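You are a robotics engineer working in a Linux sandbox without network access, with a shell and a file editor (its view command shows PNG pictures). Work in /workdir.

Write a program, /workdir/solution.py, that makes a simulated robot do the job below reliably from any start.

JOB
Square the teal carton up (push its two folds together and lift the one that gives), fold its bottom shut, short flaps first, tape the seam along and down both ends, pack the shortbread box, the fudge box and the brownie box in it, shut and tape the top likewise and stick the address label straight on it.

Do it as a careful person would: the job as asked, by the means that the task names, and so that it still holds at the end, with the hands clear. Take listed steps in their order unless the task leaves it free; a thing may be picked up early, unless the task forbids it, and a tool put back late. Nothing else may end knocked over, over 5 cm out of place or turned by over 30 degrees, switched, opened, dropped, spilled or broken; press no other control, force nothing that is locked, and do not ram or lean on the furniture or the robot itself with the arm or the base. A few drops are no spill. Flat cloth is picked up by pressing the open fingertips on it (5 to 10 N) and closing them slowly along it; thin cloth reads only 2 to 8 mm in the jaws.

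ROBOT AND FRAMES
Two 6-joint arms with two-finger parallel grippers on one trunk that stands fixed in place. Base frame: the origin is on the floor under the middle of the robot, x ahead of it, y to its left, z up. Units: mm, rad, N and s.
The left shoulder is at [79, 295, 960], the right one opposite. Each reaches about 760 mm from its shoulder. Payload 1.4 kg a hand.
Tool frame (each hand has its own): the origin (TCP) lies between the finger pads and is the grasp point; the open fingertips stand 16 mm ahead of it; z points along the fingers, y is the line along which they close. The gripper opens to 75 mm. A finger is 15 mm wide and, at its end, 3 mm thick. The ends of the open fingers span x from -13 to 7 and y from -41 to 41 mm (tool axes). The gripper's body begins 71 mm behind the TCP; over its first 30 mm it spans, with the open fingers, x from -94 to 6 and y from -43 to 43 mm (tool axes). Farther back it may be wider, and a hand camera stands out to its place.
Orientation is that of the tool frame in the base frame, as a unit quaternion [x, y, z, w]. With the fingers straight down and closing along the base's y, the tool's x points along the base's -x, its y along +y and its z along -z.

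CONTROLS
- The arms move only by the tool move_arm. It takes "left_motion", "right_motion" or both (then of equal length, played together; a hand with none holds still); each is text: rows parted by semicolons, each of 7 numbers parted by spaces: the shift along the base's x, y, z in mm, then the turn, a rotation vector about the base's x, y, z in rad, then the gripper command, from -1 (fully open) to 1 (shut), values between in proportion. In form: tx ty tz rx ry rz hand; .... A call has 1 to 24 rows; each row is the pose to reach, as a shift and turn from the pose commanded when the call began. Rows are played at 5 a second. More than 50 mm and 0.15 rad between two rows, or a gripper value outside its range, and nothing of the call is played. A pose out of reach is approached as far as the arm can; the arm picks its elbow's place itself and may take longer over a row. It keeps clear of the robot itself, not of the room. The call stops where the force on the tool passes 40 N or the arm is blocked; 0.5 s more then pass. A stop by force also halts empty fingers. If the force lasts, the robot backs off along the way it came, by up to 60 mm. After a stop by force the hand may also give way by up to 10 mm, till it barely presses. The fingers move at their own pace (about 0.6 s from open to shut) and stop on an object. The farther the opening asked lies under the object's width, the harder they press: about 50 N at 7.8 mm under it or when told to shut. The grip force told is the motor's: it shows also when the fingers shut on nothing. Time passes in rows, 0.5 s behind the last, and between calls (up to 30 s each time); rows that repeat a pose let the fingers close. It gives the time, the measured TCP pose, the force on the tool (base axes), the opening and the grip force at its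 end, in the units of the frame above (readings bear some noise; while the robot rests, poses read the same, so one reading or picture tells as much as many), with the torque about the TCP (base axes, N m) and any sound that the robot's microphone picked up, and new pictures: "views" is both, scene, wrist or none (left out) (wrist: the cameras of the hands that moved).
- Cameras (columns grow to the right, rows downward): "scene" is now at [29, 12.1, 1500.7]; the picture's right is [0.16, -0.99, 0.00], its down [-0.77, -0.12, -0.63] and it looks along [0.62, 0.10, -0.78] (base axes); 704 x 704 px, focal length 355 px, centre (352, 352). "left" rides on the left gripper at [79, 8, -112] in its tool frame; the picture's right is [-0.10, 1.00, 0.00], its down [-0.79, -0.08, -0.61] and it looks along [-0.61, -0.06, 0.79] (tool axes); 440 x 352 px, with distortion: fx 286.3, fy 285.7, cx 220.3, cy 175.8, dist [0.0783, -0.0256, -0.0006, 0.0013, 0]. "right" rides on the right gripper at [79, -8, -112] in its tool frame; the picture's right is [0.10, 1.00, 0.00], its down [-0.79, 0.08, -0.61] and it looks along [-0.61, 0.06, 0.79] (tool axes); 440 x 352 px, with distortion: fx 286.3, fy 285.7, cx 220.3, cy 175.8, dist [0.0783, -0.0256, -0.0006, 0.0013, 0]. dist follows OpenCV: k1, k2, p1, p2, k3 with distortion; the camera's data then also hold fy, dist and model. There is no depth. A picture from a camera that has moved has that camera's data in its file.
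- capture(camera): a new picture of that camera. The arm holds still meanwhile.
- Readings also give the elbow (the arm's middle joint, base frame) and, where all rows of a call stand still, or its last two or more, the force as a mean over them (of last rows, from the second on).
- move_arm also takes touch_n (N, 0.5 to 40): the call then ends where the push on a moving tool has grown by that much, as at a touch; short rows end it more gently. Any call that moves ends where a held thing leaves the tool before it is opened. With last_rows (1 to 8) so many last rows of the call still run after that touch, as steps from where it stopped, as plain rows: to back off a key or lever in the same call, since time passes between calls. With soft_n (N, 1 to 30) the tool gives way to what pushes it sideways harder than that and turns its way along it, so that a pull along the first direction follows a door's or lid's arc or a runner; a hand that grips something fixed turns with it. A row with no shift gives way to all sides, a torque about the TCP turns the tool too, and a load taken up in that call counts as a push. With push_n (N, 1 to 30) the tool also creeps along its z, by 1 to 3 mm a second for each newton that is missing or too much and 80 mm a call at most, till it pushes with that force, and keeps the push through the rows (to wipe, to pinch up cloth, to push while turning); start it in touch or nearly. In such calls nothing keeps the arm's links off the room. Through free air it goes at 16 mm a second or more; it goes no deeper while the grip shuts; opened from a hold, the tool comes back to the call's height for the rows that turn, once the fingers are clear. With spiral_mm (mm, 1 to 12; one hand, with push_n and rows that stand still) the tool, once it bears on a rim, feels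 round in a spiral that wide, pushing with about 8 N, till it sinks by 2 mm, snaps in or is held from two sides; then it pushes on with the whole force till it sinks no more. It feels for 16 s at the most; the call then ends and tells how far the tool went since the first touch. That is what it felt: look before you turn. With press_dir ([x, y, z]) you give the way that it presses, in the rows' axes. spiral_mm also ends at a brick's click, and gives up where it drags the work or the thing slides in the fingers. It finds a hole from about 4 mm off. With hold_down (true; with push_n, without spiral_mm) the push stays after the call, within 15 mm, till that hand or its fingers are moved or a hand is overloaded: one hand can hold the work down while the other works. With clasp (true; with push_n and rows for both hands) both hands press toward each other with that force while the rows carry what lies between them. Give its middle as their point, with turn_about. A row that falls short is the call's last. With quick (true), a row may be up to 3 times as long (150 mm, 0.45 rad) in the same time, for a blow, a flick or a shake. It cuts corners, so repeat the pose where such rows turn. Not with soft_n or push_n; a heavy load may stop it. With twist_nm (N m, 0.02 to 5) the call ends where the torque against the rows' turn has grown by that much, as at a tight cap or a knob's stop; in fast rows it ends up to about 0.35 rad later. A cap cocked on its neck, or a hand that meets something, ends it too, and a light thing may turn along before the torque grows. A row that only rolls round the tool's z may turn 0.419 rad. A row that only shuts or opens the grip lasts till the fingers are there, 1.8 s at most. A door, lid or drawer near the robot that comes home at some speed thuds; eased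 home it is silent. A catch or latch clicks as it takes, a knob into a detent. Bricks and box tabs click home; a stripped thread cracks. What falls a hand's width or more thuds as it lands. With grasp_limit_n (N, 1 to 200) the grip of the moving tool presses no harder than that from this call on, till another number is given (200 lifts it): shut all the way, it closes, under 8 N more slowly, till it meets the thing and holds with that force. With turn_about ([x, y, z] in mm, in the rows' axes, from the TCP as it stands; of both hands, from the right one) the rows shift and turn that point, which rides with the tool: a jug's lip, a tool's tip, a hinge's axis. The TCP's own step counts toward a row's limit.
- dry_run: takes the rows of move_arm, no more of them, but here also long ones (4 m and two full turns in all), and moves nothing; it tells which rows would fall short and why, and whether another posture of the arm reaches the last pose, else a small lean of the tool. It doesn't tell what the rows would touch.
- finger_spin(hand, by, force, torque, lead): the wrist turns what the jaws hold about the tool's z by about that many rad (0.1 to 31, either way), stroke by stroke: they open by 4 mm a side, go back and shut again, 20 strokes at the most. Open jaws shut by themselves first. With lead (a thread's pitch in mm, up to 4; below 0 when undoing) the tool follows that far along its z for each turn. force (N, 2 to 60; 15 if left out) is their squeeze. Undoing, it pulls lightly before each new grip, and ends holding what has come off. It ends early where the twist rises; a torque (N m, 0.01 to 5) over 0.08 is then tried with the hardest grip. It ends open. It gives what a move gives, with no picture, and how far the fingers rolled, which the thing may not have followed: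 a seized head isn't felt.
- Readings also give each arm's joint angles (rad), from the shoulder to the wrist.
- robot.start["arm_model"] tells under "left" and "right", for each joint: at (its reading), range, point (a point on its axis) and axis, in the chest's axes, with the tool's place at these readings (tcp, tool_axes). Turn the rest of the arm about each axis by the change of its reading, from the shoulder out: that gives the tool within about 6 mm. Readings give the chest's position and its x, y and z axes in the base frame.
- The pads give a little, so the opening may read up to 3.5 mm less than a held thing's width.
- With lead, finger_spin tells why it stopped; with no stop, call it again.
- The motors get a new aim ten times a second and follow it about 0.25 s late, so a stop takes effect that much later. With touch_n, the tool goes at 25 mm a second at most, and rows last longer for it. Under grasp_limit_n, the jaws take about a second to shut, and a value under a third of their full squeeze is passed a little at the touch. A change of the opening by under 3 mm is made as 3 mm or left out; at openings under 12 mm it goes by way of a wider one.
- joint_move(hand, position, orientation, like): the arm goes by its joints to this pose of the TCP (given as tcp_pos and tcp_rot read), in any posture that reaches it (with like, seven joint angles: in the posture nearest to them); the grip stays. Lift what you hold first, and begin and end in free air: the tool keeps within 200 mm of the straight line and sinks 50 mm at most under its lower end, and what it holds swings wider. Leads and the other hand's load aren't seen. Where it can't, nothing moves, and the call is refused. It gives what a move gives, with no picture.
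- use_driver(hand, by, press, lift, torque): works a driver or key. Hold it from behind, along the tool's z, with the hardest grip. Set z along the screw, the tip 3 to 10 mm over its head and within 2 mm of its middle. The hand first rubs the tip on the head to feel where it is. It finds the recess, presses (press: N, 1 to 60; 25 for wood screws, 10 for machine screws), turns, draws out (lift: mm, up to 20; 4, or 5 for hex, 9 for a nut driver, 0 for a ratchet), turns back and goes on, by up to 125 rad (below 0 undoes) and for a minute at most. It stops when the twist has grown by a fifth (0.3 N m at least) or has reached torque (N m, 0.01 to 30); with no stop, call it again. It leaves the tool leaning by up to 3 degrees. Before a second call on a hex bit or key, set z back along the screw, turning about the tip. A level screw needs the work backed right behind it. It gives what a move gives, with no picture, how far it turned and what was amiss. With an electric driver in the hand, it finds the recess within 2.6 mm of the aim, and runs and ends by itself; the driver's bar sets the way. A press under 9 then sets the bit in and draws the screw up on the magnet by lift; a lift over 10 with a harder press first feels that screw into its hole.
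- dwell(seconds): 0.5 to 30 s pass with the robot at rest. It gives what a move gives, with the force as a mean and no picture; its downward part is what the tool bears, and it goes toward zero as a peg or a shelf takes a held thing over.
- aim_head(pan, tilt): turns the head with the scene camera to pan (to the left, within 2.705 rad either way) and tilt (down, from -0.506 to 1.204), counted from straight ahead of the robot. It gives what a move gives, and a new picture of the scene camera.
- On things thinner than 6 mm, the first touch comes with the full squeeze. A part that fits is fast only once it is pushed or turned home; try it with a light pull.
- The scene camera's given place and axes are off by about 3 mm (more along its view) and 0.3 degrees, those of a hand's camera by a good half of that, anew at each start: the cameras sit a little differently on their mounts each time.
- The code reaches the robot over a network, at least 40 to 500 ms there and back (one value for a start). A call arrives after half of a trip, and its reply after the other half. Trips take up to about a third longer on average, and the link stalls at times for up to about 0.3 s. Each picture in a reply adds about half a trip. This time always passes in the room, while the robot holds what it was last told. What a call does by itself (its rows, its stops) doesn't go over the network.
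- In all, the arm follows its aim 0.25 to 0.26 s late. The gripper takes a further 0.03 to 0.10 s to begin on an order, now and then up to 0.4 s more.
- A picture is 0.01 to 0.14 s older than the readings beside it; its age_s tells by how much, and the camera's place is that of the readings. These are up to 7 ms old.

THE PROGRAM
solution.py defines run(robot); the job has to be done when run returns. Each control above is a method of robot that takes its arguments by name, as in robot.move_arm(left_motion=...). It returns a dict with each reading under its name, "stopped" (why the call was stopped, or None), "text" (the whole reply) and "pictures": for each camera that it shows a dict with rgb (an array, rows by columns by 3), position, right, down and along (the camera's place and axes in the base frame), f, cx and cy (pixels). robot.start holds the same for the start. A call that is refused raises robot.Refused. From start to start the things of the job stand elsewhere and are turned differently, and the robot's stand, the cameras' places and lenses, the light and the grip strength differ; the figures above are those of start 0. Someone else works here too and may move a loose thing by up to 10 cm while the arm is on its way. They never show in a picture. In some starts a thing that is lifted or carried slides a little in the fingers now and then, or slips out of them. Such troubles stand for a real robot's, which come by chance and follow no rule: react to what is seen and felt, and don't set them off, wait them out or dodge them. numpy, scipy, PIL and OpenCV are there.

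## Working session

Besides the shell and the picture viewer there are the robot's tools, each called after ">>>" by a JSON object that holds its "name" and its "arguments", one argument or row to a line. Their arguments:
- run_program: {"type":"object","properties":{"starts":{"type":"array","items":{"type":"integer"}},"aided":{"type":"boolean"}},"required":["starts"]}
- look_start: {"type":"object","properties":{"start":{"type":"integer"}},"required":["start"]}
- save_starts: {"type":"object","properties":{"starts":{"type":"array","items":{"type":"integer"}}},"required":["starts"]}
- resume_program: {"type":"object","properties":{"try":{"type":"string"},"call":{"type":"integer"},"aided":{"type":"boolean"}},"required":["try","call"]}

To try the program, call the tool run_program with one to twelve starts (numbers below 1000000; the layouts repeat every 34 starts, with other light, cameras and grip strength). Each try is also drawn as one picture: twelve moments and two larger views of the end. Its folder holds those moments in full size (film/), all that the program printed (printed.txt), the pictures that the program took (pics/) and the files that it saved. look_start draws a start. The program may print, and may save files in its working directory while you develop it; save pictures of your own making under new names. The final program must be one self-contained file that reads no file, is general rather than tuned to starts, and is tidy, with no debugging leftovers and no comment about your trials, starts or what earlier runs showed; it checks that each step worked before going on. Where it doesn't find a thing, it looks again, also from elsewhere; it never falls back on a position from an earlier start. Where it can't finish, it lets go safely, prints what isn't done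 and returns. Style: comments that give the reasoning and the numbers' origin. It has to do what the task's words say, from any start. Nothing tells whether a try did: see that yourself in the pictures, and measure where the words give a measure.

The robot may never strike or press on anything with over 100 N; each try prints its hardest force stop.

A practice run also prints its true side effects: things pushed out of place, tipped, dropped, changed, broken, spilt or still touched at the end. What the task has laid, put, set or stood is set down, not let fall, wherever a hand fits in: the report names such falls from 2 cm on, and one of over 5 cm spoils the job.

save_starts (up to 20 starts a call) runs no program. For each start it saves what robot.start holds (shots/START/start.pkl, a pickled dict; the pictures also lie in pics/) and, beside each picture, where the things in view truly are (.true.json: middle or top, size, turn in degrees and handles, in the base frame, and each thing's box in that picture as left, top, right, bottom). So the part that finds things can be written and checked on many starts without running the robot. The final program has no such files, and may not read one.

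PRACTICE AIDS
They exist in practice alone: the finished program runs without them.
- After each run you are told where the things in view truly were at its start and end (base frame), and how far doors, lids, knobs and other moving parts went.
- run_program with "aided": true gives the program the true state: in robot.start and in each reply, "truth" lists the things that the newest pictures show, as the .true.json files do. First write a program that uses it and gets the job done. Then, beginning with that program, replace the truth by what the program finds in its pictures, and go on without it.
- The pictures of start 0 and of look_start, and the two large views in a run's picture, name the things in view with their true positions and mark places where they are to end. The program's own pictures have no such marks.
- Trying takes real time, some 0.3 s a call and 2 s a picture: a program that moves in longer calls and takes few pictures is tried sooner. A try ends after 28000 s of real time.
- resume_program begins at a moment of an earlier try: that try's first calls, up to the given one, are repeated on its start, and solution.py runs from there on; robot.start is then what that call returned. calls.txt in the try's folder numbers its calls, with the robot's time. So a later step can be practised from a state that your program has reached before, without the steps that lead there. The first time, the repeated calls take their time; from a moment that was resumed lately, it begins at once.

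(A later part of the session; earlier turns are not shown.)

```bash
cd /workdir; sed -n 1,330p v2/h_job.py
```

```text
# ----------------------------------------------------------------- the job

# At rest the hands are out to the sides, and the scene camera sees the whole table.
REST = {hand: Key(*forward(hand, vec(1.15 * SIDE[hand], -0.1, 1.7, 1.1, 0, 0))) for hand in HANDS}
UNKNOWN = Block((600, 0, TABLE + 45), np.eye(3), (800, 1600, 90))  # whatever may lie on the table
STATION_YAW = rad(-55)  # the seam points at the left shoulder, and the right wrist can lead the gun along it


class Job:
    def __init__(self, robot):
        self.arms = Arms(robot)
        self.eyes = Eyes(self.arms)
        self.edge = self.c = self.station = self.gun_home = self.grip = None
        self.places = {}  # x, y and yaw of what lies on the table
        self.packed = {}  # toward which end of the carton each box lies

    # ---- moving about

    def things(self, *but):
        return [leaflets(self.edge)] + [b for name, place in self.places.items() if name not in but for b in solid(name, place)]

    def blocks(self, *but):
        return self.things(*but) + self.c.blocks()

    def park(self, *hands, blocks=()):
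        goals = {hand: REST[hand] for hand in hands or HANDS if norm(self.arms.goal[hand].p - REST[hand].p) > 1}
        if goals:
            travel(self.arms, self.blocks() + list(blocks), **goals)

    def reach(self, blocks=None, held=None, **goals):
        """Take hands to their keys, with the other one at rest."""
        for hand in set(HANDS) - set(goals):
            self.park(hand)
        travel(self.arms, blocks or self.blocks(), held, **goals)
        self.arms.settle(*goals)

    def let_go(self):
        """After trouble the hands relax, open and draw back along their fingers."""
        for hand in HANDS:
            if norm(self.arms.goal[hand].p - REST[hand].p) > 1 and not (hand == 'right' and self.grip):
                key = Key(*self.arms.pose(hand), min(75, self.arms.opening(hand) + 25))
                backs = [key.but(60 * part * unit(way)) for part in (1, 0.5) for way in (Z / 2 - key.R[:, 2], Z, -key.R[:, 2])]
                self.arms.move(12, **{hand: [key] * 3 + [k for k in backs if solve(hand, [k])[2][0] > 0][:1]})

    def attempt(self, step, *args, look=None, tries=4):
        """A step that went wrong is begun anew, after a fresh look."""
        for left in range(tries)[::-1]:
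            try:
                return step(*args)
            except Trouble as trouble:
                if not left:
                    raise
                print('trying again:', trouble)
            self.let_go()
            (look or self.see_carton)()

    def hold(self, hand, width, what):
        """Check that the jaws have shut on something so thick; the pads give by up to 3.5 mm."""
        if not max(width - 6, 1) < self.arms.opening(hand) < width + 3:
            raise Trouble('the %s is not in the jaws' % what)

    # ---- looking

    def look_at(self, x, y, distance):
        at, blocks = vec(x, y, TABLE + 30), self.blocks() + [UNKNOWN]
        hand, key = plan_look(at, distance, blocks, self.c.blocks() if self.c.turns else [])
        self.reach(blocks, **{hand: key})
        return self.eyes.look(hand)

    def locate(self, name):
        """The scene camera suggests where a thing lies, and a hand's camera confirms it; else that one searches the table."""
        model, _, _, size, _, turn = LOOKS[name]
        self.places.pop(name, None)
        self.park(blocks=[UNKNOWN])
        guesses = find(self.eyes.look(), name, self.edge)[:2]
        sweep = [(self.edge + x, y) for y in (150, -100, -350, -550) for x in (100, 280)]
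        for _ in range(20):
            if guesses:
                guess = guesses.pop(0)[0]
                view = self.look_at(*guess[:2], 200 + 1.2 * size)
                place, share = fit(view, model, guess, 30, turn if name in BOXES else 0.3)
                if share * view.coverage(model(*place)) > 0.5:
                    self.places[name] = place
                    return
            elif sweep:
                view = self.look_at(*sweep.pop(0), 330)
                guess = vec(0, 0, 0)
            else:
                break
            guesses = [g for g in find(view, name, self.edge)[:1] if g[1] > 0.35 and norm(g[0] - guess) > 10] + guesses
        raise Trouble('the %s was not found' % name)

    def look_again(self, hand, name):
        """From just before the grip, where the arm's errors are nearly those of the grip itself."""
        model, view = LOOKS[name][0], self.eyes.look(hand)
        place, share = fit(view, model, self.places[name], 20, 0.15)
        if share < 0.45:
            raise Trouble('the %s has moved' % name)
        self.places[name] = place

    def see_carton(self, *states):
        """Find the carton near where it should be, in the likeliest of these states."""
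        states = states or [self.c]
        self.park(blocks=[b for c in states for b in c.blocks()])
        view = self.eyes.look()
        for span, turn in ((30, 0.2), (140, 0.7)):
            self.c, share = max((fit_carton(view, c, span, turn) for c in states), key=lambda found: found[1])
            if share > 0.65:
                return
        if share < 0.4:
            self.c = states[0]
            raise Trouble('the carton does not look as it should')

    def carton_unmoved(self):
        seen, share = fit_carton(self.eyes.look(), self.c, 12, 0.05)
        if share < 0.4 or norm(seen.middle - self.c.middle) > 10:
            raise Trouble('the carton has moved')

    def find_flat(self):
        travel(self.arms, [UNKNOWN], **REST)
        view = self.eyes.look()
        self.edge = table_edge(view)
        found = find(view, 'carton', self.edge)
        if not found or found[0][1] < 0.5:
            raise Trouble('the flat carton was not found')
        self.c = flat_at(*found[0][0])
        return view

    def calibrate(self, views, blocks, near):
        """The hands are read up to 6 degrees off; their cameras' views of the flat carton tell by how much."""
        for hand in HANDS:
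            for key in calibration_keys(hand, self.c, blocks, near):
                self.reach(blocks, **{hand: key})
                views.append(self.eyes.look(hand))
        self.park(blocks=blocks)
        self.carton_unmoved()
        self.c, shares = self.eyes.calibrate(views, self.c)
        views[1:] = [view for view, share in zip(views[1:], shares[1:]) if share > 0.3]
        if min(sum(view.camera == hand for view in views) for hand in HANDS) < 3:
            raise Trouble('the hands\' cameras disagree')

    def survey(self):
        self.arms.robot.aim_head(pan=-0.1, tilt=1.0)
        views = [self.find_flat()]
        self.calibrate(views, self.things() + [UNKNOWN], False)
        for place, _ in find(views[0], 'tray', self.edge)[:1]:
            self.places['tray'] = place
        for name in ('label', *BOXES, 'tape gun'):
            self.locate(name)
        self.calibrate(views, self.blocks(), True)
        # Both arms reach best at (470, -130). The standing carton needs 160 mm all round, more toward the gun's nose.
        x, y = min(max(self.edge + 145, 470), self.edge + DEPTH - 140), min(-130, self.places['label'][1] - 205)
        self.station = vec(x, max(y, self.places['tape gun'][1] + 300), STATION_YAW)

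    # ---- making room

    def slide(self, hand, keys, force):
        """Press on a thing and draw it along; card on the table rubs with some 0.4 of the load."""
        way = keys[-1].p - keys[0].p
        pull = 0.4 * force * way / (norm(way) + 8)
        self.arms.move(8, **{hand: [keys[0], keys[0].but(force=-force * Z)] + [k.but(force=pull - force * Z) for k in keys[1:]]})
        self.arms.move(12, **{hand: [keys[-1].but(force=-force * Z), keys[-1], keys[-1].but(40 * Z)]})

    def flat_stages(self, to):
        start, end = [vec(*c.middle[:2], c.yaw) for c in (self.c, to)]
        return [flat_at(*place) for place in np.linspace(start, end, 5)]

    def slide_flat(self, to):
        stages = self.flat_stages(to)
        hand, keys, _ = plan_press([c.middle for c in stages], [c.yaw - self.c.yaw for c in stages], 75, self.things(), [(-1.2, 1.2)])
        self.reach(**{hand: keys[0].but(40 * Z)})
        self.carton_unmoved()
        self.slide(hand, keys, 9)
        self.see_carton(to)

    def draw_nearer(self, name):
        """A box beyond the jaws' reach is drawn toward the robot by its top."""
        def points():
            box = box_at(name, *self.places[name])
            return [box.at(0, 0, box.size[2] / 2) - gone * X for gone in np.linspace(0, 40, 4)]
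        hand, keys, _ = plan_press(points(), [0] * 4, 44, self.things(name), [(-0.35, 0.35)])
        before = points()[0]
        self.reach(**{hand: keys[0].but(40 * Z)})
        self.look_again(hand, name)
        self.slide(hand, [k.but(points()[0] - before) for k in keys], 6)
        self.locate(name)

    def grab(self, hand, name, grip_of):
        """Take a box with 15 N, which doesn't dent it, and lift it just clear of the others."""
        self.reach(**{hand: grip_of(box_at(name, *self.places[name])).but(50 * Z)})
        self.look_again(hand, name)
        grip = grip_of(box_at(name, *self.places[name]))
        self.arms.move(10, **{hand: [grip.but(40 * Z), grip]})
        self.arms.move(options=dict(grasp_limit_n=15), **{hand: [grip.but(width=0)] * 7})
        self.hold(hand, BOXES[name][1], name)
        self.arms.move(12, **{hand: grip.but(40 * Z, width=0, weight=1.0)})
        self.hold(hand, BOXES[name][1], name)

    def relay(self, name, keep_clear):
        """Put a box out of the way, if possible where the right hand can take it for packing."""
        blocks, corner = self.blocks(name), (self.edge, self.places['tape gun'][1] - 40)
        plan = plan_relay(box_at(name, *self.places[name]), name, blocks, corner, keep_clear)
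        if not plan:
            return self.draw_nearer(name)
        _, hand, way, v, spot = plan
        self.grab(hand, name, lambda box: pick_key(box, way, *v))
        put = box_key(spot, way, *v[:2]).but(weight=1.0)
        travel(self.arms, blocks, {hand: box_held(spot, put)}, **{hand: put.but(45 * Z)})
        self.arms.move(8, **{hand: [put, put.but(weight=0, force=-Z)]})
        self.hold(hand, BOXES[name][1], name)
        free = put.but(weight=0, width=75)
        self.arms.move(15, **{hand: [free] * 4 + [free.but(50 * Z)]})
        self.places[name] = vec(*spot.middle[:2], azimuth(spot.R[:, 0]))
        return self.look_again(hand, name)

    def gun_room(self):
        """What the gun sweeps when it is turned."""
        x, y, yaw = self.places['tape gun']
        return [b for a in np.linspace(yaw, rad(70), 4) for b in solid('tape gun', (x, y, a))]

    def make_room(self):
        """The flat carton is laid where both hands get at it, and no box stays where it is going to move."""
        x, y, _ = self.station
        gun = self.places['tape gun']
        flat = flat_at(min(x, 475), max(gun[1] + 290, y - 75), -np.pi / 2)
        # The hands need room to the left of the flat carton and in front of it; behind the standing one they don't reach.
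        zones = (flat.middle, (270, 425, 200)), (flat.middle - 150 * X, (130, 220, 200)), ((x + 150, y, TABLE), (300, 320, 200))
        keep_clear = disc((x, y, TABLE), 165, 200) + self.gun_room() + [Block(middle, np.eye(3), size) for middle, size in zones]

        def meets(name, blocks):
            box = box_at(name, *self.places[name])
            outline = vec([box.at(x, y, 0) for x in np.linspace(-0.5, 0.5, 4) * box.size[0] for y in (-26, 26)]) * (1, 1, 0) + TABLE * Z
            return min(b.distance(outline).min() for b in blocks) < 4
        for _ in range(12):
            laid = norm(self.c.middle - flat.middle) < 16 and abs(self.c.yaw - flat.yaw) < rad(6)
            swept = [] if laid else [Block(c.middle, c.R, (362, 255, 200)) for c in self.flat_stages(flat)[1:]]
            in_way = [name for name in BOXES if swept and meets(name, swept)]
            if not laid and not in_way:
                self.attempt(self.slide_flat, flat)
                continue
            name = next((name for name in in_way + list(BOXES) if meets(name, swept + keep_clear)), None)
            if not name:
                return
            self.attempt(self.relay, name, swept + keep_clear, look=lambda: self.locate(name))
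        raise Trouble('there is no room for the carton')

    # ---- squaring up

    def take_flap(self, c, keys, lift):
        """Under the edge of the upper bottom flap there is a gap of 5 mm: the lower finger feels for it and wedges it up."""
        arms, R = self.arms, keys['right'][0].R
        ahead, edge, normal = c.R[:, 1], flap_edge(c, 0), raised(c, lift)[1]

        def low(p, force=ZERO, width=PRY_WIDTH):
            return lower_finger(p, R, width, force)

        def tip():
            return arms.pose('right')[0] - low(ZERO).p
        hold, top = keys['left'][1], edge + 12 * ahead + CARD * Z
        arms.move(20, left=hold.but(10 * Z, force=ZERO), right=low(top + 12 * Z))
        arms.move(6, left=hold, right=[low(top), low(top - 3 * Z, -1.5 * Z)])
        # Where the finger meets the flap's face gives the height; where it then meets its edge, the distance.
        up = (tip() - top)[2]
        start = (edge - 12 * ahead) * (1, 1, 0) + (TABLE + CARD + up) * Z
        arms.move(10, right=[low(top + (up + 8) * Z), low(start + 16 * Z), low(start)])
        arms.move(5, right=low(start + 20 * ahead - (tip() - start)[2] * Z))
        p = tip()
        shift = ((p - edge) @ ahead) * ahead + up * Z
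        arms.move(5, right=[low(p, 2 * ahead), low(p + 3 * Z, 2.5 * ahead + Z)])
        angles = rad(np.arange(0, 60, 0.5))
        heights = [flap_edge(c, a) @ normal for a in angles]
        for _ in range(10):
            angle = np.interp((tip() - shift) @ normal, heights, angles)
            if angle > rad(27):
                break
            push = max(arms.push('right') @ normal + 2, 3.5)
            arms.move(right=[low(shift + flap_edge(c, angle) + (6 + 26 * angle) * R[:, 2], push * normal)] * 2)
        shift -= 2 * Z
        bend, further, loose, *deeper = [k.but(shift) for k in keys['right'][3:]]
        shutting = [low(shift + flap_edge(c, angle) + 20 * R[:, 2], 5 * normal, width) for width in (PRY_WIDTH, 18, 4)]
        arms.move(6, dict(grasp_limit_n=45), right=shutting + [bend] * 4)
        self.hold('right', CARD, 'flap')
        # Held bent for a moment, the flap stays up, and the jaws can go deeper.
        arms.move(10, right=further)
        arms.wait(3)
        arms.move(12, right=[loose.but(width=0)] * 2 + [loose] * 2)
        arms.move(12, right=deeper + [deeper[-1].but(width=0)] * 5)
        self.hold('right', CARD, 'flap')

    def square(self):
        """The left hand pushes its fold toward the other one, which the right hand lifts by the flap next to it."""
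        arms, c = self.arms, self.c
        pick, swing, side, *_ = plan_square(c, self.things())
        keys, dip, skew = pick_flap_keys(c, pick, side), *swing[3:5]
        self.reach(**{hand: k[0] for hand, k in keys.items()})
        self.carton_unmoved()
        self.take_flap(c, keys, pick[2])
        keys, off = swing_keys(c, swing, side), arms.goal['left'].but(force=ZERO)
        first = keys['left'][0].but(force=ZERO)
        arms.move(12, left=[off, off.but(40 * Z)], right=keys['right'][0].but(force=ZERO, torque=ZERO))
        arms.move(left=[first.but(40 * Z), first.but(10 * Z)])
        arms.move(8, left=[first, first.but(force=-4 * Z)])
        arms.move(10, **keys)
        self.hold('right', CARD, 'flap')
        # The folds spring back, so they are bent well past square and held there.
        self.c = c = swing_stages(c, swing)[-1]
        keys, off = overbend_keys(c, dip, skew, side), arms.goal['left'].but(force=ZERO)
        arms.move(10, left=off, right=keys[0])
        arms.move(left=[off.but(10 * Z - 45 * off.R[:, 2]), off.but(60 * Z - 130 * off.R[:, 2])])
        self.park('left')
        arms.move(10, right=keys[1:])
        arms.wait(8)
        self.c = c = c.but(shear=np.pi / 2)
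        key = flap_key(c, dip, skew, side)
        arms.move(10, right=key)
        self.hold('right', CARD, 'flap')
        self.stand(key, dip, skew, side)

    def stand(self, key, dip, skew, side):
        arms, (x, y, yaw) = self.arms, self.station
        to = self.c.but(turns=1, yaw=yaw + np.pi).moved_to(vec(x, y))
        keys = stand_keys(self.c, key, to, dip, skew, side)[0]
        arms.move(25, right=keys[:-1])
        arms.move(8, right=keys[-1])
        key = keys[-1].but(force=ZERO, width=50)
        arms.move(15, right=[key.but(width=0), key.but(width=30), key, key.but(-90 * key.R[:, 2])])
        # Half a turn later the carton looks the same, but the flap that was held is now that of the near wall.
        self.c = folded(to.but(yaw=yaw).moved_to(to.middle), ['front'], -0.7 * dip)
```

```bash
cd /workdir; sed -n 330,603p v2/h_job.py
```

```text
        self.c = folded(to.but(yaw=yaw).moved_to(to.middle), ['front'], -0.7 * dip)
        self.see_carton()

    # ---- folding

    def grip_flap(self, hand, keys):
        self.reach(**{hand: keys[0]})
        self.carton_unmoved()
        self.arms.move(15, dict(grasp_limit_n=45), **{hand: keys[1:2] + keys[2:3] * 5})
        self.hold(hand, CARD, 'flap')

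    def centre(self):
        """The standing carton is drawn to the station by a flap."""
        to = self.c.but(yaw=self.station[2]).moved_to(self.station)
        for _ in range(3):
            if norm(self.c.middle - to.middle) < 20 and abs(self.c.yaw - to.yaw) < rad(4):
                return
            hand, keys, *_ = plan_drag(self.c, to, self.things())
            self.grip_flap(hand, keys)
            self.arms.move(12, **{hand: keys[3:9]})
            self.arms.move(15, **{hand: [keys[9]] * 2 + keys[10:]})
            self.c = to.but(flaps=self.c.flaps)
            self.see_carton()

    def bend(self, wall):
        """A flap keeps 0.58 of the angle at which it was held for some seconds."""
        hand, keys, _, v = plan_bend(self.c, wall, self.things())
        self.grip_flap(hand, keys)
        self.arms.move(12, **{hand: keys[3:8]})
        self.arms.wait(4 if wall in HANDS else 9)
        self.hold(hand, CARD, 'flap')
        self.arms.move(15, **{hand: [keys[8], keys[9], keys[9], keys[10]]})
        self.c = folded(self.c, [wall], 0.58 * v[2])
        self.see_carton()

    def fold_short(self):
        """Both short flaps are pushed far into the carton, so that they come to rest level."""
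        arms, c = self.arms, self.c
        v = plan_short(c, self.things())[0]
        self.reach(**{hand: short_key(c, hand, 0, 0, v) for hand in HANDS})
        self.carton_unmoved()
        push, aim, lever = np.full(2, SHORT_NM * 1000 / LEVER), np.full(2, rad(42)), np.full(2, LEVER)
        arms.move(10, **{hand: [short_key(c, hand, rad(24), 0, v), short_key(c, hand, aim[0], 0.8 * push[0], v)] for hand in HANDS})
        for turn in range(20):
            angle, reach = np.transpose([short_state(c, hand, arms.pose(hand)[0]) for hand in HANDS])
            if angle.min() > OVERBENT - rad(5):
                break
            if angle.mean() < rad(60):  # so far the pushes are mostly level, and any difference would slide the carton
                angle[:] = angle.mean()
            push = np.clip(push + 4 * (aim - angle) * (turn > 0), 2, 9)
            aim, lever = np.minimum(angle + rad(13), OVERBENT), np.clip(lever + (LEVER - reach) / 2, 42, 75)
            arms.move(10, **{hand: short_key(c, hand, aim[i], push[i], v, lever[i]) for i, hand in enumerate(HANDS)})
        arms.wait(8)
        keys = {hand: [short_key(c, hand, rad(a), 0, v) for a in (125, 100, 70)] for hand in HANDS}
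        arms.move(20, **{hand: k + [k[-1].but(70 * Z)] for hand, k in keys.items()})
        if angle.min() < rad(110):
            raise Trouble('a short flap did not go down')
        self.c = folded(c, HANDS, np.pi / 2)
        self.see_carton()

    def fold(self):
        self.attempt(self.centre)
        for wall in HANDS:
            self.attempt(self.bend, wall)
        self.attempt(self.fold_short)
        self.attempt(self.centre)
        for wall in long_walls(self.c)[::-1]:
            self.attempt(self.bend, wall)

    # ---- taping

    def pivot_gun(self, yaw):
        before = self.places['tape gun']
        self.reach(right=plan_pivot(before, yaw, self.blocks('tape gun'))[0][0].but(70 * Z, width=48))
        self.look_again('right', 'tape gun')
        keys = plan_pivot(self.places['tape gun'], yaw, self.blocks('tape gun'))[0]
        self.arms.move(15, right=[keys[0].but(up * Z, width=48) for up in (50, 0)])
        self.arms.jaws('right', 0, grasp_limit_n=200)
        self.hold('right', HANDLE.size[1], 'tape gun')
        self.arms.move(20, right=keys)
        self.arms.jaws('right', 48)
        self.arms.move(right=keys[-1].but(80 * Z, width=48))
        self.places['tape gun'] = vec(*self.places['tape gun'][:2], yaw)

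    def see_grip(self):
        """How the gun lies in the jaws: it may slide along and across them and turn about their line."""
        view, (tip, R) = self.eyes.look('right'), self.arms.pose('right')

        def grip(v):
            return WORK_GRIP[0] + (v[0], 0, v[1]), spin(1, v[2]) @ WORK_GRIP[1]

        def stage(v):
            G = R @ grip(v)[1].T
            return gun_parts(tip - G @ grip(v)[0], G)
        v, shares = refine([view], stage, ZERO, (5, 4, 0.06), (30, 20, 12, 8), 2.5)
        self.grip = WORK_GRIP
        return v, shares

    def take_gun(self):
        place = self.places['tape gun']
        yaw = work_yaw(place, self.blocks('tape gun'))
        if abs(yaw - place[2]) > rad(8):
            self.pivot_gun(yaw)
        self.reach(right=gun_key(*gun_at(*self.places['tape gun'])).but(80 * Z, width=48, weight=0))
        self.look_again('right', 'tape gun')
        key = gun_key(*gun_at(*self.places['tape gun']))
        self.arms.move(15, right=[key.but(up * Z, width=48, weight=0) for up in (50, 0)])
        self.arms.jaws('right', 0, grasp_limit_n=200)
        self.hold('right', HANDLE.size[1], 'tape gun')
        self.arms.move(18, right=[key.but(weight=2.5)] + [key.but(up * Z) for up in (10, 20, 100)])
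        self.hold('right', HANDLE.size[1], 'tape gun')
        self.grip = WORK_GRIP

    def put_gun(self):
        key = gun_key(*gun_at(*self.places['tape gun']), self.grip)
        travel(self.arms, self.blocks('tape gun'), {'right': gun_held(self.grip)}, right=key.but(80 * Z))
        self.arms.move(10, right=[key.but(10 * Z), key, key.but(weight=0)])
        free = key.but(width=48, weight=0)
        self.arms.move(20, right=[free] * 3 + [free.but(90 * Z)])
        self.grip = None

    def shut_long(self):
        """The left hand's two fingertips press both long flaps down, and keep them there."""
        keys = plan_seam(self.c, self.things('tape gun'))
        travel(self.arms, self.blocks('tape gun'), left=keys[0].but(40 * Z, force=ZERO))
        self.arms.move(10, left=keys[0].but(force=ZERO))
        self.arms.move(8, left=keys)
        self.c = folded(self.c, WALLS, np.pi / 2)
        seen, share = fit_carton(self.eyes.look(), self.c, 20, 0.1)
        if share < 0.4:
            raise Trouble('the long flaps are not shut')
        self.c = seen

    def run_tape(self):
        """Up the right end, along the seam and down the left end; the roller's touches tell where the faces are."""
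        arms, c, things = self.arms, self.c, self.things('tape gun')
        roller, first, press = Roller(arms, c, self.grip), rad(85), -5 * Z
        for gap in (15, 6):
            roller.go(-WALL - gap, -LEG, first, free='xz')
        roller.go(-WALL, -LEG, first, 3.5 * X, 'z')
        start = roller.place()[0]
        roller.go(start, -25, first, 3.5 * X, 'z')
        roller.go(start, -2, first, 3.5 * X)
        # It is lifted round the corner, since pressing on that would push the carton away.
        roller.go(start - 1, -2, first)
        for x, z, force in ((0, 18, ZERO), (16, 18, ZERO), (16, ROLLER, press / 2), (16, ROLLER, press)):
            roller.go(start + x, z, first + x / 460, force, 'x')
        for x, pitch in ((-75, 95), (-45, 105)):
            roller.go(x, ROLLER, rad(pitch), press, 'x')
        # The tape holds the flaps now; the left hand makes way, and steadies the carton against the tape's pull.
        off = arms.goal['left'].but(force=ZERO)
        arms.move(8, left=[off, off.but(30 * Z)])
        steady = plan_steady(c, things)[0]
        off = steady.but(force=ZERO)
        travel(arms, things + c.blocks(), left=off.but(25 * Z))
        arms.move(6, left=[off, steady])
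        end = start + 2 * WALL
        for x, pitch in ((0, rad(118)), (45, rad(132)), (85, LAST_PITCH), (end - 18, LAST_PITCH)):
            roller.go(x, ROLLER, pitch, press, 'x')
        top = roller.place()[2] - ROLLER
        for x, z, free in ((-18, 15, 'x'), (4, 15, 'xz'), (4, -3, 'xz')):
            roller.go(end + x, top + z, LAST_PITCH, free=free)
        roller.go(end, top - 3, LAST_PITCH, -2.5 * X, 'z')
        end = roller.place()[0]
        for z, free in ((-3, 'z'), (-25, ''), (2 - LEG, '')):
            roller.go(end, top + z, LAST_PITCH, -4 * X, free)
        # Tipping the gun back brings its blade onto the tape.
        roller.heard = ''
        for pitch in rad([138, 130, 122, 114, 106]):
            roller.go(end, top + 2 - LEG, pitch, -4 * X)
            if 'snap' in roller.heard:
                break
        roller.go(end + 10, -LEG, pitch + rad(8))
        roller.go(WALL + 40, -LEG, pitch + rad(8))
        roller.go(WALL + 40, 60, rad(110), step=15)
        roller.go(-200, 70, rad(80), step=25)
        arms.move(left=[off, off.but(30 * Z)])
        self.park('left')

    def tape(self):
        self.gun_home = self.places['tape gun'] if self.gun_home is None else self.gun_home
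        self.attempt(self.take_gun, look=lambda: self.locate('tape gun'))
        ready = tape_key(self.c, vec(-WALL - 50, 0, -LEG), rad(80))
        travel(self.arms, self.blocks('tape gun'), {'right': gun_held()}, right=ready)
        self.see_grip()
        self.shut_long()
        self.run_tape()
        self.put_gun()
        self.see_carton()

    def put_gun_back(self):
        self.attempt(self.pivot_gun, self.gun_home[2], look=lambda: self.locate('tape gun'))

    # ---- turning over and packing

    def turn_over(self):
        for _ in range(4):
            c = self.c
            to = c.but(turns=3).moved_to(c.middle)
            keys = plan_upend(c, to, -8 * (c.turns == 1), self.things())[0]
            self.reach(**{hand: k[0] for hand, k in keys.items()})
            self.carton_unmoved()
            self.arms.move(8, **{hand: k[1:3] for hand, k in keys.items()})
            self.arms.move(5, **{hand: k[3] for hand, k in keys.items()})
            self.arms.wait(3)
            self.arms.move(5, **{hand: k[4] for hand, k in keys.items()})
            self.arms.move(8, **{hand: k[5:] for hand, k in keys.items()})
            self.see_carton(*[c.but(turns=turns).moved_to(c.middle) for turns in (3, 0, 2, 1)])
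            if self.c.turns == 3:
                return
        raise Trouble('the carton did not turn over')

    def pack_box(self, name):
        arms, c = self.arms, self.c
        ends = [-self.packed['fudge box']] if name == 'brownie box' else [1, -1]
        for _ in range(4):
            box = box_at(name, *self.places[name])
            (take, end), v, margin = plan_pack(c, box, name, ends, self.things(name))
            if margin.min() > 5:
                break
            self.relay(name, disc(c.middle, 150, 400))
        self.grab('right', name, lambda box: pack_grip(box, name, take, *v))
        keys = [k.but(weight=1.0) for k in pack_keys(c, name, end, *v)]
        travel(arms, self.blocks(name), {'right': box_held(box, pack_grip(box, name, take, *v))}, right=keys[0])
        arms.settle('right')
        arms.move(10, right=keys[1:])
        self.hold('right', box.size[1], name)
        keys = [k.but(weight=0, width=box.size[1] + 7) for k in keys[::-1]]
        arms.move(12, right=keys[:1] * 4 + keys[1:])
        del self.places[name]
        self.packed[name] = end
        self.see_carton()

    def pack(self):
        self.attempt(self.centre)
        for name in BOXES:
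            self.attempt(self.pack_box, name, look=lambda: (self.see_carton(), self.locate(name)))

    # ---- labelling

    def take_label(self):
        self.locate('label')
        label = label_at(*self.places['label'])
        side, dip, _ = plan_label(label, self.c, self.things())
        key = pinch_key(label, side, dip)
        self.reach(left=key.but(-40 * key.R[:, 2]))
        self.arms.move(8, left=key)
        self.arms.jaws('left', 0, grasp_limit_n=200)
        self.arms.move(6, left=peel_keys(label, key))
        return side

    def stick_label(self):
        side = self.attempt(self.take_label)
        keys = lay_keys(self.c, side, LAYING)
        self.reach(held={'left': vec([[0, 0, z, 25] for z in (25, 60)])}, left=keys[0])
        self.arms.move(5, left=keys[1:])
        keys = [k.but(width=10) for k in lay_keys(self.c, side, ((78, 8), (100, 10), (120, 50)))]
        self.arms.move(5, left=keys[:1] * 3 + keys[1:])
        self.smooth_label()

    def smooth_label(self):
        place = label_place(self.c)
        points = [place.at(x, 0, 0) for x in (30, 0, -30)]
        hand, keys, _ = plan_press(points, [0] * 3, 26, self.things(), [(self.c.yaw - 0.3, self.c.yaw + 0.3)], ['left'])
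        self.reach(**{hand: keys[0].but(30 * Z)})
        for key in keys:
            self.arms.move(8, **{hand: [key.but(15 * Z), key, key.but(force=-6 * Z), key.but(force=-6 * Z), key, key.but(15 * Z)]})
        self.see_carton()

    def steps(self):
        return [('look the table over', lambda: self.attempt(self.survey, look=self.find_flat, tries=3)), ('make room', self.make_room), ('square the carton up', self.square),
                ('fold the bottom', self.fold), ('tape the bottom', self.tape), ('turn the carton over', self.turn_over),
                ('pack the boxes', self.pack), ('fold the top', self.fold), ('tape the top', self.tape),
                ('put the tape gun back', self.put_gun_back), ('stick the label on', self.stick_label)]
```

```bash
cd /workdir; cat v2/b_arms.py; cat v2/z_dev.py
```

```text
# ------------------------------------------------------------------ motion
# The joints are springs with dry friction. Both were measured from the readings:
# a row is commanded beyond its aim by the friction's lag and by the deflection
# that makes the wanted force, so forces need no sensor.

STIFFNESS = vec(80, 80, 80, 10, 10, 10)  # N m / rad
LAG = vec(4.5, 13, 10, 11, 9, 8) / 1000  # rad


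class Key:
    """A pose to pass, the jaws' opening there, and the force (N) and torque (N m) to exert.

    weight (N) is what the hand carries besides, at centre in the tool's axes.
    """

    weight, centre = 0.0, ZERO

    def __init__(self, p, R, width=0.0, force=ZERO, torque=ZERO, weight=0.0, centre=ZERO):
        self.p, self.R, self.width = vec(p), R, float(width)
        self.force, self.torque, self.weight, self.centre = vec(force), vec(torque), weight, centre

    def load(self):
        lift = self.weight * Z
        return np.concatenate([self.force + lift, self.torque + cross(self.R @ self.centre, lift) / 1000])

    def but(self, shift=ZERO, **changes):
        return Key(**{**vars(self), 'p': self.p + shift, **changes})

    def towards(self, other, part):
        mix = {k: v + (getattr(other, k) - v) * part for k, v in vars(self).items() if k != 'R'}
        return Key(R=from_vector(to_vector(other.R @ self.R.T) * part) @ self.R, **mix)


def solve(hand, keys):
    """Joint angles at the keys, those to command for the keys' forces, and the room left to the limits."""
    q, room = inverse(hand, vec([k.p for k in keys]), vec([k.R for k in keys]))
    load = vec([k.load() for k in keys])
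    if not load.any():
        return q, q, room
    aim = q + (jacobian(hand, q) @ load[..., None])[..., 0] / STIFFNESS
    # The elbow must not be commanded through the stretched posture, at 0.24 rad.
    limit = np.minimum(np.minimum(aim - RANGE[:, 0], RANGE[:, 1] - aim).min(-1), aim[:, 2] - 0.35)
    return q, aim, np.minimum(room, limit)


class Arms:
    """Both arms, moved in true poses: the readings are corrected by the joints' zero errors."""

    def __init__(self, robot):
        self.robot = robot
        self.reading = dict(robot.start)
        self.zero = {h: np.zeros(6) for h in HANDS}
        self.bias = {h: np.zeros(6) for h in HANDS}
        self.commanded, self.goal, self.drift = {}, {}, {}
        for hand in HANDS:
            self.restart(hand, self.opening(hand))

    def restart(self, hand, width):
        """Take the measured pose as the commanded one, as the robot does after a stop."""
        R = Rotation.from_quat(self.reading[hand + '_tcp_rot']).as_matrix()
        self.commanded[hand] = vec(self.reading[hand + '_tcp_pos']), R
        self.goal[hand] = Key(*self.pose(hand), width)
        self.drift[hand] = np.zeros(6)

    def note(self, reply):
        self.reading.update(reply)
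        return reply

    def read_joints(self, hand):
        j, s = self.reading[hand + '_joint angles'], SIDE[hand]
        return vec(-s * j[0], j[1], j[3], j[4], s * (j[5] - np.pi / 2), -s * j[6])

    def joints(self, hand):
        return self.read_joints(hand) + self.zero[hand]

    def pose(self, hand):
        return forward(hand, self.joints(hand))

    def opening(self, hand):
        return self.reading[hand + '_grip_width']

    def push(self, hand):
        """The force at the fingertips, from how far the joints are sprung; the wrist's tell it best."""
        q, aim, _ = solve(hand, [self.goal[hand]])
        torque = STIFFNESS * (aim[0] - self.joints(hand))
        doubt = STIFFNESS * LAG
        return np.linalg.lstsq(jacobian(hand, q[0])[:, :3] / doubt[:, None], torque / doubt, rcond=None)[0]

    def wait(self, seconds):
        self.note(self.robot.dwell(seconds=seconds))

    def rows(self, hand, keys):
        """TCP poses to command for the keys, and which way each joint's friction then acts."""
        q, aim, room = solve(hand, [self.goal[hand]] + keys)
        if room[1:].min() < min(room[0], 0) - 0.02:
            raise Trouble('a pose is out of the %s arm\'s reach' % hand)
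        drift = [self.drift[hand]]
        for change in np.diff(q, axis=0):
            drift.append(np.clip(drift[-1] + change / 0.003, -1, 1))
        aim = aim[1:] - self.zero[hand] + self.bias[hand] + vec(drift[1:]) * LAG
        p, R = forward(hand, np.clip(aim, RANGE[:, 0] + 0.01, RANGE[:, 1] - 0.01))
        return p - AHEAD * R[..., 2], R, drift[1:]

    def move(self, step=35.0, options=None, **paths):
        """Take one or both hands through their keys, in step with each other, at most step mm a row."""
        paths = {h: [p] if isinstance(p, Key) else list(p) for h, p in paths.items()}
        count = max(map(len, paths.values()))
        paths = {h: [self.goal[h]] + p + p[-1:] * (count - len(p)) for h, p in paths.items()}
        pieces = np.ones(count)
        for keys in paths.values():
            for i, (a, b) in enumerate(zip(keys, keys[1:])):
                pieces[i] = max(pieces[i], norm(b.p - a.p) / step, norm(to_vector(b.R @ a.R.T)) * 300 / step,
                                norm(b.force - a.force) / 2.5, abs(b.width - a.width) / 20)
        paths = {h: [a.towards(b, (j + 1) / n) for a, b, n in zip(keys, keys[1:], np.ceil(pieces - 1e-6))
                     for j in range(int(n))] for h, keys in paths.items()}
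        rows = {h: list(zip(*self.rows(h, keys), keys)) for h, keys in paths.items()}
        self.keep_within_limits(rows)
        for first in range(0, len(next(iter(rows.values()))), 24):
            self.play({h: r[first:first + 24] for h, r in rows.items()}, options or {})

    def keep_within_limits(self, rows):
        """Halve the rows that would pass move_arm's 50 mm or 0.15 rad."""
        i = 0
        while i < len(next(iter(rows.values()))):
            before = {h: r[i - 1][:2] if i else self.commanded[h] for h, r in rows.items()}
            steps = {h: (r[i][0] - before[h][0], to_vector(r[i][1] @ before[h][1].T)) for h, r in rows.items()}
            if all(norm(shift) < 49 and norm(turn) < 0.148 for shift, turn in steps.values()):
                i += 1
                continue
            for h, (shift, turn) in steps.items():
                rows[h].insert(i, (before[h][0] + shift / 2, from_vector(turn / 2) @ before[h][1]) + rows[h][i][2:])

    def play(self, rows, options):
        motion = {}
        for hand, part in rows.items():
            p0, R0 = self.commanded[hand]
            lines = [(*(p - p0), *to_vector(R @ R0.T), np.clip(1 - k.width / 37.5, -1, 1)) for p, R, _, k in part]
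            motion[hand + '_motion'] = ';'.join(' '.join('%.4f' % v for v in line) for line in lines)
        reply = self.note(self.robot.move_arm(**motion, **options))
        why = reply['stopped'] or ' '.join(line for line in reply['text'].splitlines() if 'out of reach' in line)
        for hand, part in rows.items():
            p, R, self.drift[hand], self.goal[hand] = part[-1]
            self.commanded[hand] = p, R
            if why:
                self.restart(hand, part[-1][3].width)
        if why:
            raise Trouble(why)

    def jaws(self, hand, width, **options):
        """Open or shut one hand where it is, and give the fingers time to arrive."""
        self.move(options=options, **{hand: [self.goal[hand].but(width=width)] * 3})

    def settle(self, *hands):
        """In free air, take out what the joints still miss of their goal."""
        for hand in hands:
            miss = solve(hand, [self.goal[hand]])[0][0] - self.joints(hand)
            self.bias[hand] = np.clip(self.bias[hand] + 0.7 * miss, -0.03, 0.03)


# ---------------------------------------------------------------- planning

# The robot's column, plate and shoulders, as large as dry_run shows it to take them, less 8 mm.
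BODY = [Block((0, 0, 1200), np.eye(3), (110, 110, 700)), Block((0, 0, 849), np.eye(3), (340, 960, 30))] + [
    Block(shoulder(hand), np.eye(3), (120, 110, 200)) for hand in HANDS]


def clearance(balls, blocks, spare=0.0):
    """Least gap between the arm and the blocks, sparing the first mm of the fingers."""
    keep = BEHIND >= spare
    return min([(b.distance(balls[..., keep, :]) - RADII[keep]).min() for b in blocks], default=99.0)


def rate(paths, blocks, work=None, spare=20.0, table=True):
    """Margins (mm) of hands' paths: to joint limits (100 mm a rad), things, the work and each other.

    work(i) gives the blocks that are being handled, as they stand at key i.
    """
    margins, aimed = [], []
    for hand, keys in paths.items():
        q, aim, room = solve(hand, keys)
        width = vec([k.width for k in keys])
        balls = arm_balls(hand, q, width)
        margins += [100 * room.min(), clearance(balls, blocks + BODY)]
        if table:
            margins.append((balls[..., 2] - RADII - TABLE)[:, BEHIND >= spare].min() + 10)
        if work:
            margins.append(min(clearance(b, work(i), spare) for i, b in enumerate(balls)) + 10)
        # The robot keeps its arms apart by their commanded poses, not by the true ones.
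        aimed.append((balls, balls if aim is q else arm_balls(hand, aim, width)))
        # It takes an arm for blocked that stays some 120 mm behind its command.
        margins.append(125 - norm(aimed[-1][1] - balls)[:, 0].max())
    if len(aimed) == 2:
        margins.append(min(arm_gap(a, b) for a, b in zip(*aimed)) - 15)
    return vec(margins)


def merit(margins):
    """A soft minimum, so that every narrow margin counts and none beyond some 40 mm does."""
    return -8 * np.logaddexp.reduce(-np.append(margins, 45) / 8)


def best(margins_of, first, low, high, rounds=250):
    """The numbers within bounds that give the widest margins, by a random climb from a first guess."""
    rng = np.random.default_rng(0)
    low, high = vec(low), vec(high)
    x = np.clip(vec(first), low, high)
    top = merit(margins_of(x))
    for i in range(rounds):
        if top > 33:
            break
        width = (high - low) * 0.35 * 0.15 ** (i / rounds) * (rng.random(len(x)) < max(0.4, 1.5 / len(x)))
        trial = np.clip(x + width * rng.standard_normal(len(x)), low, high)
        value = merit(margins_of(trial)) if width.any() else top
        if value > top:
            x, top = trial, value
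    return x, margins_of(x)


def best_of(margins_of, choices, rounds=80, tried=3):
    """The best of several ways, each given as (way, first guess, low, high); the most promising are refined."""
    choices = sorted(choices, key=lambda choice: -merit(margins_of(choice[0], vec(choice[1]))))
    found = []
    for way, *bounds in choices[:tried]:
        found.append((way, *best(lambda v: margins_of(way, v), *bounds, rounds)))
        if merit(found[-1][2]) > 25:
            break
    return max(found, key=lambda plan: merit(plan[2]))


def route(hand, start, goal, blocks, held=None, other=None):
    """Joint angles along a clear way from one key to another, or None.

    held are balls (tool axes: x, y, z, radius) of what the hand carries, other the balls of the other arm.
    """
    (q0, q1), _, _ = solve(hand, [start, goal])
    radii = RADII if held is None else np.r_[RADII, held[:, 3]]

    def gaps(q):
        balls = arm_balls(hand, q, np.full(len(q), max(start.width, goal.width)))
        if held is not None:
            p, R = forward(hand, q)
            balls = np.concatenate([balls, p[:, None] + held[:, :3] @ R.transpose(0, 2, 1)], 1)
        d = [balls[..., 2] - TABLE] + [b.distance(balls) for b in blocks + BODY]
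        if other is not None:
            d.append((cdist(balls.reshape(-1, 3), other) - RADII).min(1).reshape(len(q), -1) - 15)
        return (np.min(d, 0) - radii).min(1), balls

    def through(vias):
        stops = [q0] + vias + [q1]
        counts = [2 + int(abs((b - a) * (550, 550, 400, 300, 250, 200)).max() / 25) for a, b in zip(stops, stops[1:])]
        q = np.vstack([q0] + [np.linspace(a, b, n)[1:] for a, b, n in zip(stops, stops[1:], counts)])
        gap, balls = gaps(q)
        gone = np.r_[0, np.cumsum(norm(np.diff(balls, axis=0)).max(1))]
        # Near its two ends the way may be as narrow as they are.
        needed = np.minimum(30, np.minimum(gap[0] + 0.15 * gone, gap[-1] + 0.15 * (gone[-1] - gone)) - 3)
        return (gap - needed).min(), q, gone

    def near(key, shift):
        q, room = inverse(hand, key.p + shift, key.R)
        return [q] if room > 0.03 else []

    rng = np.random.default_rng(1)
    tries = [[]] + [near(start, h * Z) + near(goal, h * Z) for h in (60, 130)]
    tries += [near(start, -h * start.R[:, 2]) + near(goal, -h * goal.R[:, 2]) for h in (50, 100)]
    found = None
    for i in range(160):
        if i < len(tries):
            vias = tries[i]
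        else:
            ends = [near(k, rng.normal(0, 35, 3) + rng.uniform(0, 90) * Z - rng.uniform(0, 70) * k.R[:, 2]) for k in (start, goal)]
            middle = (q0 + q1) / 2 + rng.normal(0, 0.25, 6) - rng.uniform(0, 0.6) * vec(0, 1, 0, 0, 0, 0)
            middle = np.clip(middle, RANGE[:, 0] + 0.1, RANGE[:, 1] - 0.1)
            middle[2] = max(middle[2], 0.6)
            vias = ends[0] + [middle] * (rng.random() < 0.6) + ends[1]
        way = through(vias)
        if found is None or way[0] > found[0]:
            found = way
        if found[0] >= 0:
            break
    return found[1:] if found[0] > -12 else None


def travel(arms, blocks, held=None, step=42.0, **goals):
    """Take hands through free air to their goals: together where they keep apart, else one by one."""
    held = held or {}

    def balls(hand, key):
        return arm_balls(hand, solve(hand, [key])[0], vec([key.width]))[0]

    def keys(hand, way, count=None):
        q, gone = way
        count = count or 1 + int(gone[-1] / step)
        parts = np.arange(1, count + 1) / count
        p, R = forward(hand, np.column_stack([np.interp(parts * gone[-1], gone, j) for j in q.T]))
        return [arms.goal[hand].towards(goals[hand], f).but(p=a, R=b) for f, a, b in zip(parts, p, R)]

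    if len(goals) == 2:
        ways = {h: route(h, arms.goal[h], goals[h], blocks, held.get(h)) for h in HANDS}
        if all(ways.values()) and not held:
            count = 1 + int(max(w[1][-1] for w in ways.values()) / step)
            paths = {h: keys(h, ways[h], count) for h in HANDS}
            gap = [arm_gap(*([balls(h, paths[h][i])] for h in HANDS)) for i in range(count)]
            if min(gap) > min(40, gap[0] - 3, gap[-1] - 3):
                return arms.move(step=49, **paths)
    for order in (list(goals), list(goals)[::-1])[:len(goals)]:
        now, ways = dict(arms.goal), {}
        for hand in order:
            other = HANDS[hand == 'left']
            ways[hand] = route(hand, now[hand], goals[hand], blocks, held.get(hand), balls(other, now[other]))
            now[hand] = goals[hand]
        if all(ways.values()) and (len(goals) == 1 or arm_gap([balls(order[0], goals[order[0]])], [balls(order[1], arms.goal[order[1]])]) > 15):
            for hand in order:
                arms.move(step=49, **{hand: keys(hand, ways[hand])})
            return None
    raise Trouble('no clear way for the arm')

import pickle,traceback,builtins
np.set_printoptions(precision=2,suppress=True,linewidth=170)
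I=lambda v: ','.join('%d'%round(x) for x in np.ravel(v))
MARK=None; UPTO=99
LOGF=open('log.txt','a'); JOB=[None]; LOOKED=[]; TRUTH={}
def log(*a): builtins.print('%d'%JOB[0].arms.robot.n,*a,file=LOGF,flush=True)
class Count:
    def __init__(s,r,n=0): s.r=r; s.n=n; s.start=r.start; s.Refused=r.Refused
    def __getattr__(s,k):
        def f(**kw):
            s.n+=1; r=getattr(s.r,k)(**kw); h=[l for l in r['text'].splitlines() if l.startswith('heard')]
            if h and 'rip' not in h[0] or r.get('stopped'): log('   !',r.get('stopped'),*h)
            if r.get('truth') is not None and k=='capture': TRUTH.clear(); TRUTH.update({t['name']:t for t in r['truth']})
            return r
        return f
CLS={'Key':Key,'Block':Block,'Carton':Carton}
def pack(o):
    if isinstance(o,dict): return {k:pack(v) for k,v in o.items()}
    if isinstance(o,list): return [pack(v) for v in o]
    if type(o).__name__ in CLS: return ('@',type(o).__name__,vars(o))
    return o
def unpack(o):
    if isinstance(o,dict): return {k:unpack(v) for k,v in o.items()}
    if isinstance(o,list): return [unpack(v) for v in o]
    if isinstance(o,tuple) and len(o)==3 and isinstance(o[0],str) and o[0]=='@': x=object.__new__(CLS[o[1]]); x.__dict__.update(o[2]); return x
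    return o
def state(job):
    return pack({'arms':{k:v for k,v in vars(job.arms).items() if k not in('robot','reading')},'job':{k:v for k,v in vars(job).items() if k not in('arms','eyes')},'error':job.eyes.error,'reading':{k:v for k,v in job.arms.reading.items() if k.startswith(('left_','right_'))}})
OPP={'front':'back','back':'front','left':'right','right':'left'}
def true_carton(T,c0):
    out=[]
    for swap in (0,1):
        c=c0.but(); P={}; name=lambda w: OPP[w] if swap else w
        for n,t in T.items():
            w=n.split()
            if not n.startswith('teal carton') or 'centre' not in t: continue
            if n.endswith('flap'): k=(TOP if w[3]=='top' else BOTTOM),name(w[2]); c.flaps[k]=rad(t['now']); P[k]=t['centre']
            elif n.endswith('wall'): c.shear=rad(180-t['now'] if w[2]=='back' else t['now']); P[name(w[2])]=t['centre']
            elif n=='teal carton': P[name('front')]=t['centre']
        def res(v):
            B=c.but(x=v[0],y=v[1],yaw=v[2]).panels()
            return np.r_[np.ravel([B[k].middle[:2]-p[:2] for k,p in P.items()]),0.01*(v[0]-c0.x),0.01*(v[1]-c0.y),3*(v[2]-c0.yaw)]
        r=least_squares(res,[c.x,c.y,c.yaw]); out.append((r.cost+50*abs(r.x[2]-c0.yaw),c.but(x=r.x[0],y=r.x[1],yaw=r.x[2])))
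    return min(out,key=lambda o:o[0])[1]
def tell(c):
    e=upper_end(c); return '%s y%.0f t%d s%.0f f%s'%(I(c.middle[:2]),np.degrees(c.yaw),c.turns,np.degrees(c.shear),I(np.degrees([c.flaps[e if c.turns%2 else BOTTOM,w] for w in WALLS])))
def true_place(name):
    T=TRUTH
    if name in BOXES and name in T: return I([*T[name]['centre'],T[name]['yaw'],T[name].get('tilt',0)])
    if name=='label' and 'address label' in T: t=T['address label']; return I([*t['centre'],t['yaw']+90])
    if name=='tape gun' and 'red tape gun' in T: t=T['red tape gun']; return I([*(vec(t['centre'])+spin(2,rad(t['yaw']))@(GUN_CENTRE-vec(-141,46,0))),t['yaw']])
def wrapf(owner,name,after=None,before=None):
    f=getattr(owner,name) if owner else globals()[name]
    def g(*a,**k):
        if before: before(*a,**k)
        r=f(*a,**k)
        if after: after(r,*a,**k)
        return r
    setattr(owner,name,g) if owner else globals().__setitem__(name,g)
def looked(v,eyes,cam='scene'):
    LOOKED.append(dict(n=eyes.arms.robot.n,cam=cam,truth=dict(TRUTH),state=pickle.dumps(state(JOB[0])),pic={k:(cv2.imencode('.png',np.asarray(x))[1] if k=='rgb' else x) for k,x in eyes.arms.reading['pictures'][cam].items()}))
    pickle.dump(LOOKED[-1],open('look_%04d.pkl'%LOOKED[-1]['n'],'wb')); LOOKED.clear()
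wrapf(Eyes,'look',looked)
wrapf(Eyes,'calibrate',lambda r,e,*a: log('calib',tell(r[0]),'true',tell(true_carton(TRUTH,r[0])),I(100*r[1]),e.error['scene'][:3].round(1),*[np.degrees(e.arms.zero[h]).round(1) for h in HANDS]))
wrapf(None,'fit_carton',lambda r,v,c,span,turn: log('  carton',span,'%.2f'%r[1],tell(r[0]),'true',tell(true_carton(TRUTH,r[0]))))
wrapf(None,'fit',lambda r,v,m,around,span,turn: span in(20,30) and log('  fit',v.camera,span,I([*r[0][:2],np.degrees(r[0][2])]),'%.2f %.2f'%(r[1],v.coverage(m(*r[0])))))
placed=lambda name: name in JOB[0].places and I([*JOB[0].places[name][:2],np.degrees(JOB[0].places[name][2])])
wrapf(Job,'locate',lambda r,j,name: log('locate',name,placed(name),'true',true_place(name)))
wrapf(Job,'look_again',lambda r,j,h,name: log('again',h,name,placed(name),'true',true_place(name)))
wrapf(Job,'hold',before=lambda j,h,w,what: log('  hold',what,j.arms.opening(h)))
wrapf(Job,'see_grip',lambda r,j: log('grip',r))
wrapf(Roller,'go',lambda r,s,x,z,p,*a,**k: log('  roll %d,%d,%d'%(x,z,np.degrees(p)),I(s.place()),*[l[6:] for l in s.arms.reading['text'].splitlines() if l.startswith('heard')]))
for nm in 'slide_flat draw_nearer relay take_flap stand centre bend fold_short pivot_gun take_gun put_gun shut_long run_tape pack_box take_label smooth_label let_go'.split():
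    if hasattr(Job,nm): wrapf(Job,nm,before=lambda j,*a,nm=nm: log(nm.upper(),*[x for x in a if isinstance(x,str)]))
for nm,pick in dict(plan_square=lambda r:(I(r[3]),I(r[4])),plan_bend=lambda r:(r[0],I(r[2])),plan_short=lambda r:I(r[1]),plan_upend=lambda r:I(r[1]),plan_steady=lambda r:I(r[1]),plan_pack=lambda r:(r[0],I(r[2])),plan_label=lambda r:(r[0],I(r[2])),plan_relay=lambda r:r and (int(r[0]),r[1],r[2],r[3].round(2).tolist(),I(r[4].middle))).items():
    wrapf(None,nm,lambda r,*a,nm=nm,pick=pick,**k: log('  ',nm,pick(r)))
def print(*a,**k):
    builtins.print(*a,**k)
    if JOB[0]: log('PRINT',*a)
def run(robot):
    first=0
    if MARK is None: job=Job(Count(robot))
    else:
        n,first,st=pickle.loads(MARK); st=unpack(st); r=Count(robot,n); r.start={**st['reading'],**robot.start}
        job=Job(r); job.arms.__dict__.update(st['arms']); job.__dict__.update(st['job']); job.eyes.error=st['error']
    JOB[0]=job; done=[]
    try:
        if 'prelude' in globals(): prelude(job)
        for i,(name,step) in enumerate(job.steps()):
            if first<=i<UPTO:
                log('=====',i,name,job.arms.reading.get('clock')); step(); done.append('%d:%d'%(i+1,job.arms.robot.n))
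                pickle.dump((job.arms.robot.n,i+1,state(job)),open('mark_%d.pkl'%(i+1),'wb'))
    except Exception as e:
        print('TROUBLE',repr(e),[(f.name,f.lineno) for f in traceback.extract_tb(e.__traceback__) if f.name not in('g','<lambda>','run','attempt')])
    print(*done)
    job.arms.robot.aim_head(pan=0,tilt=-0.5)
```

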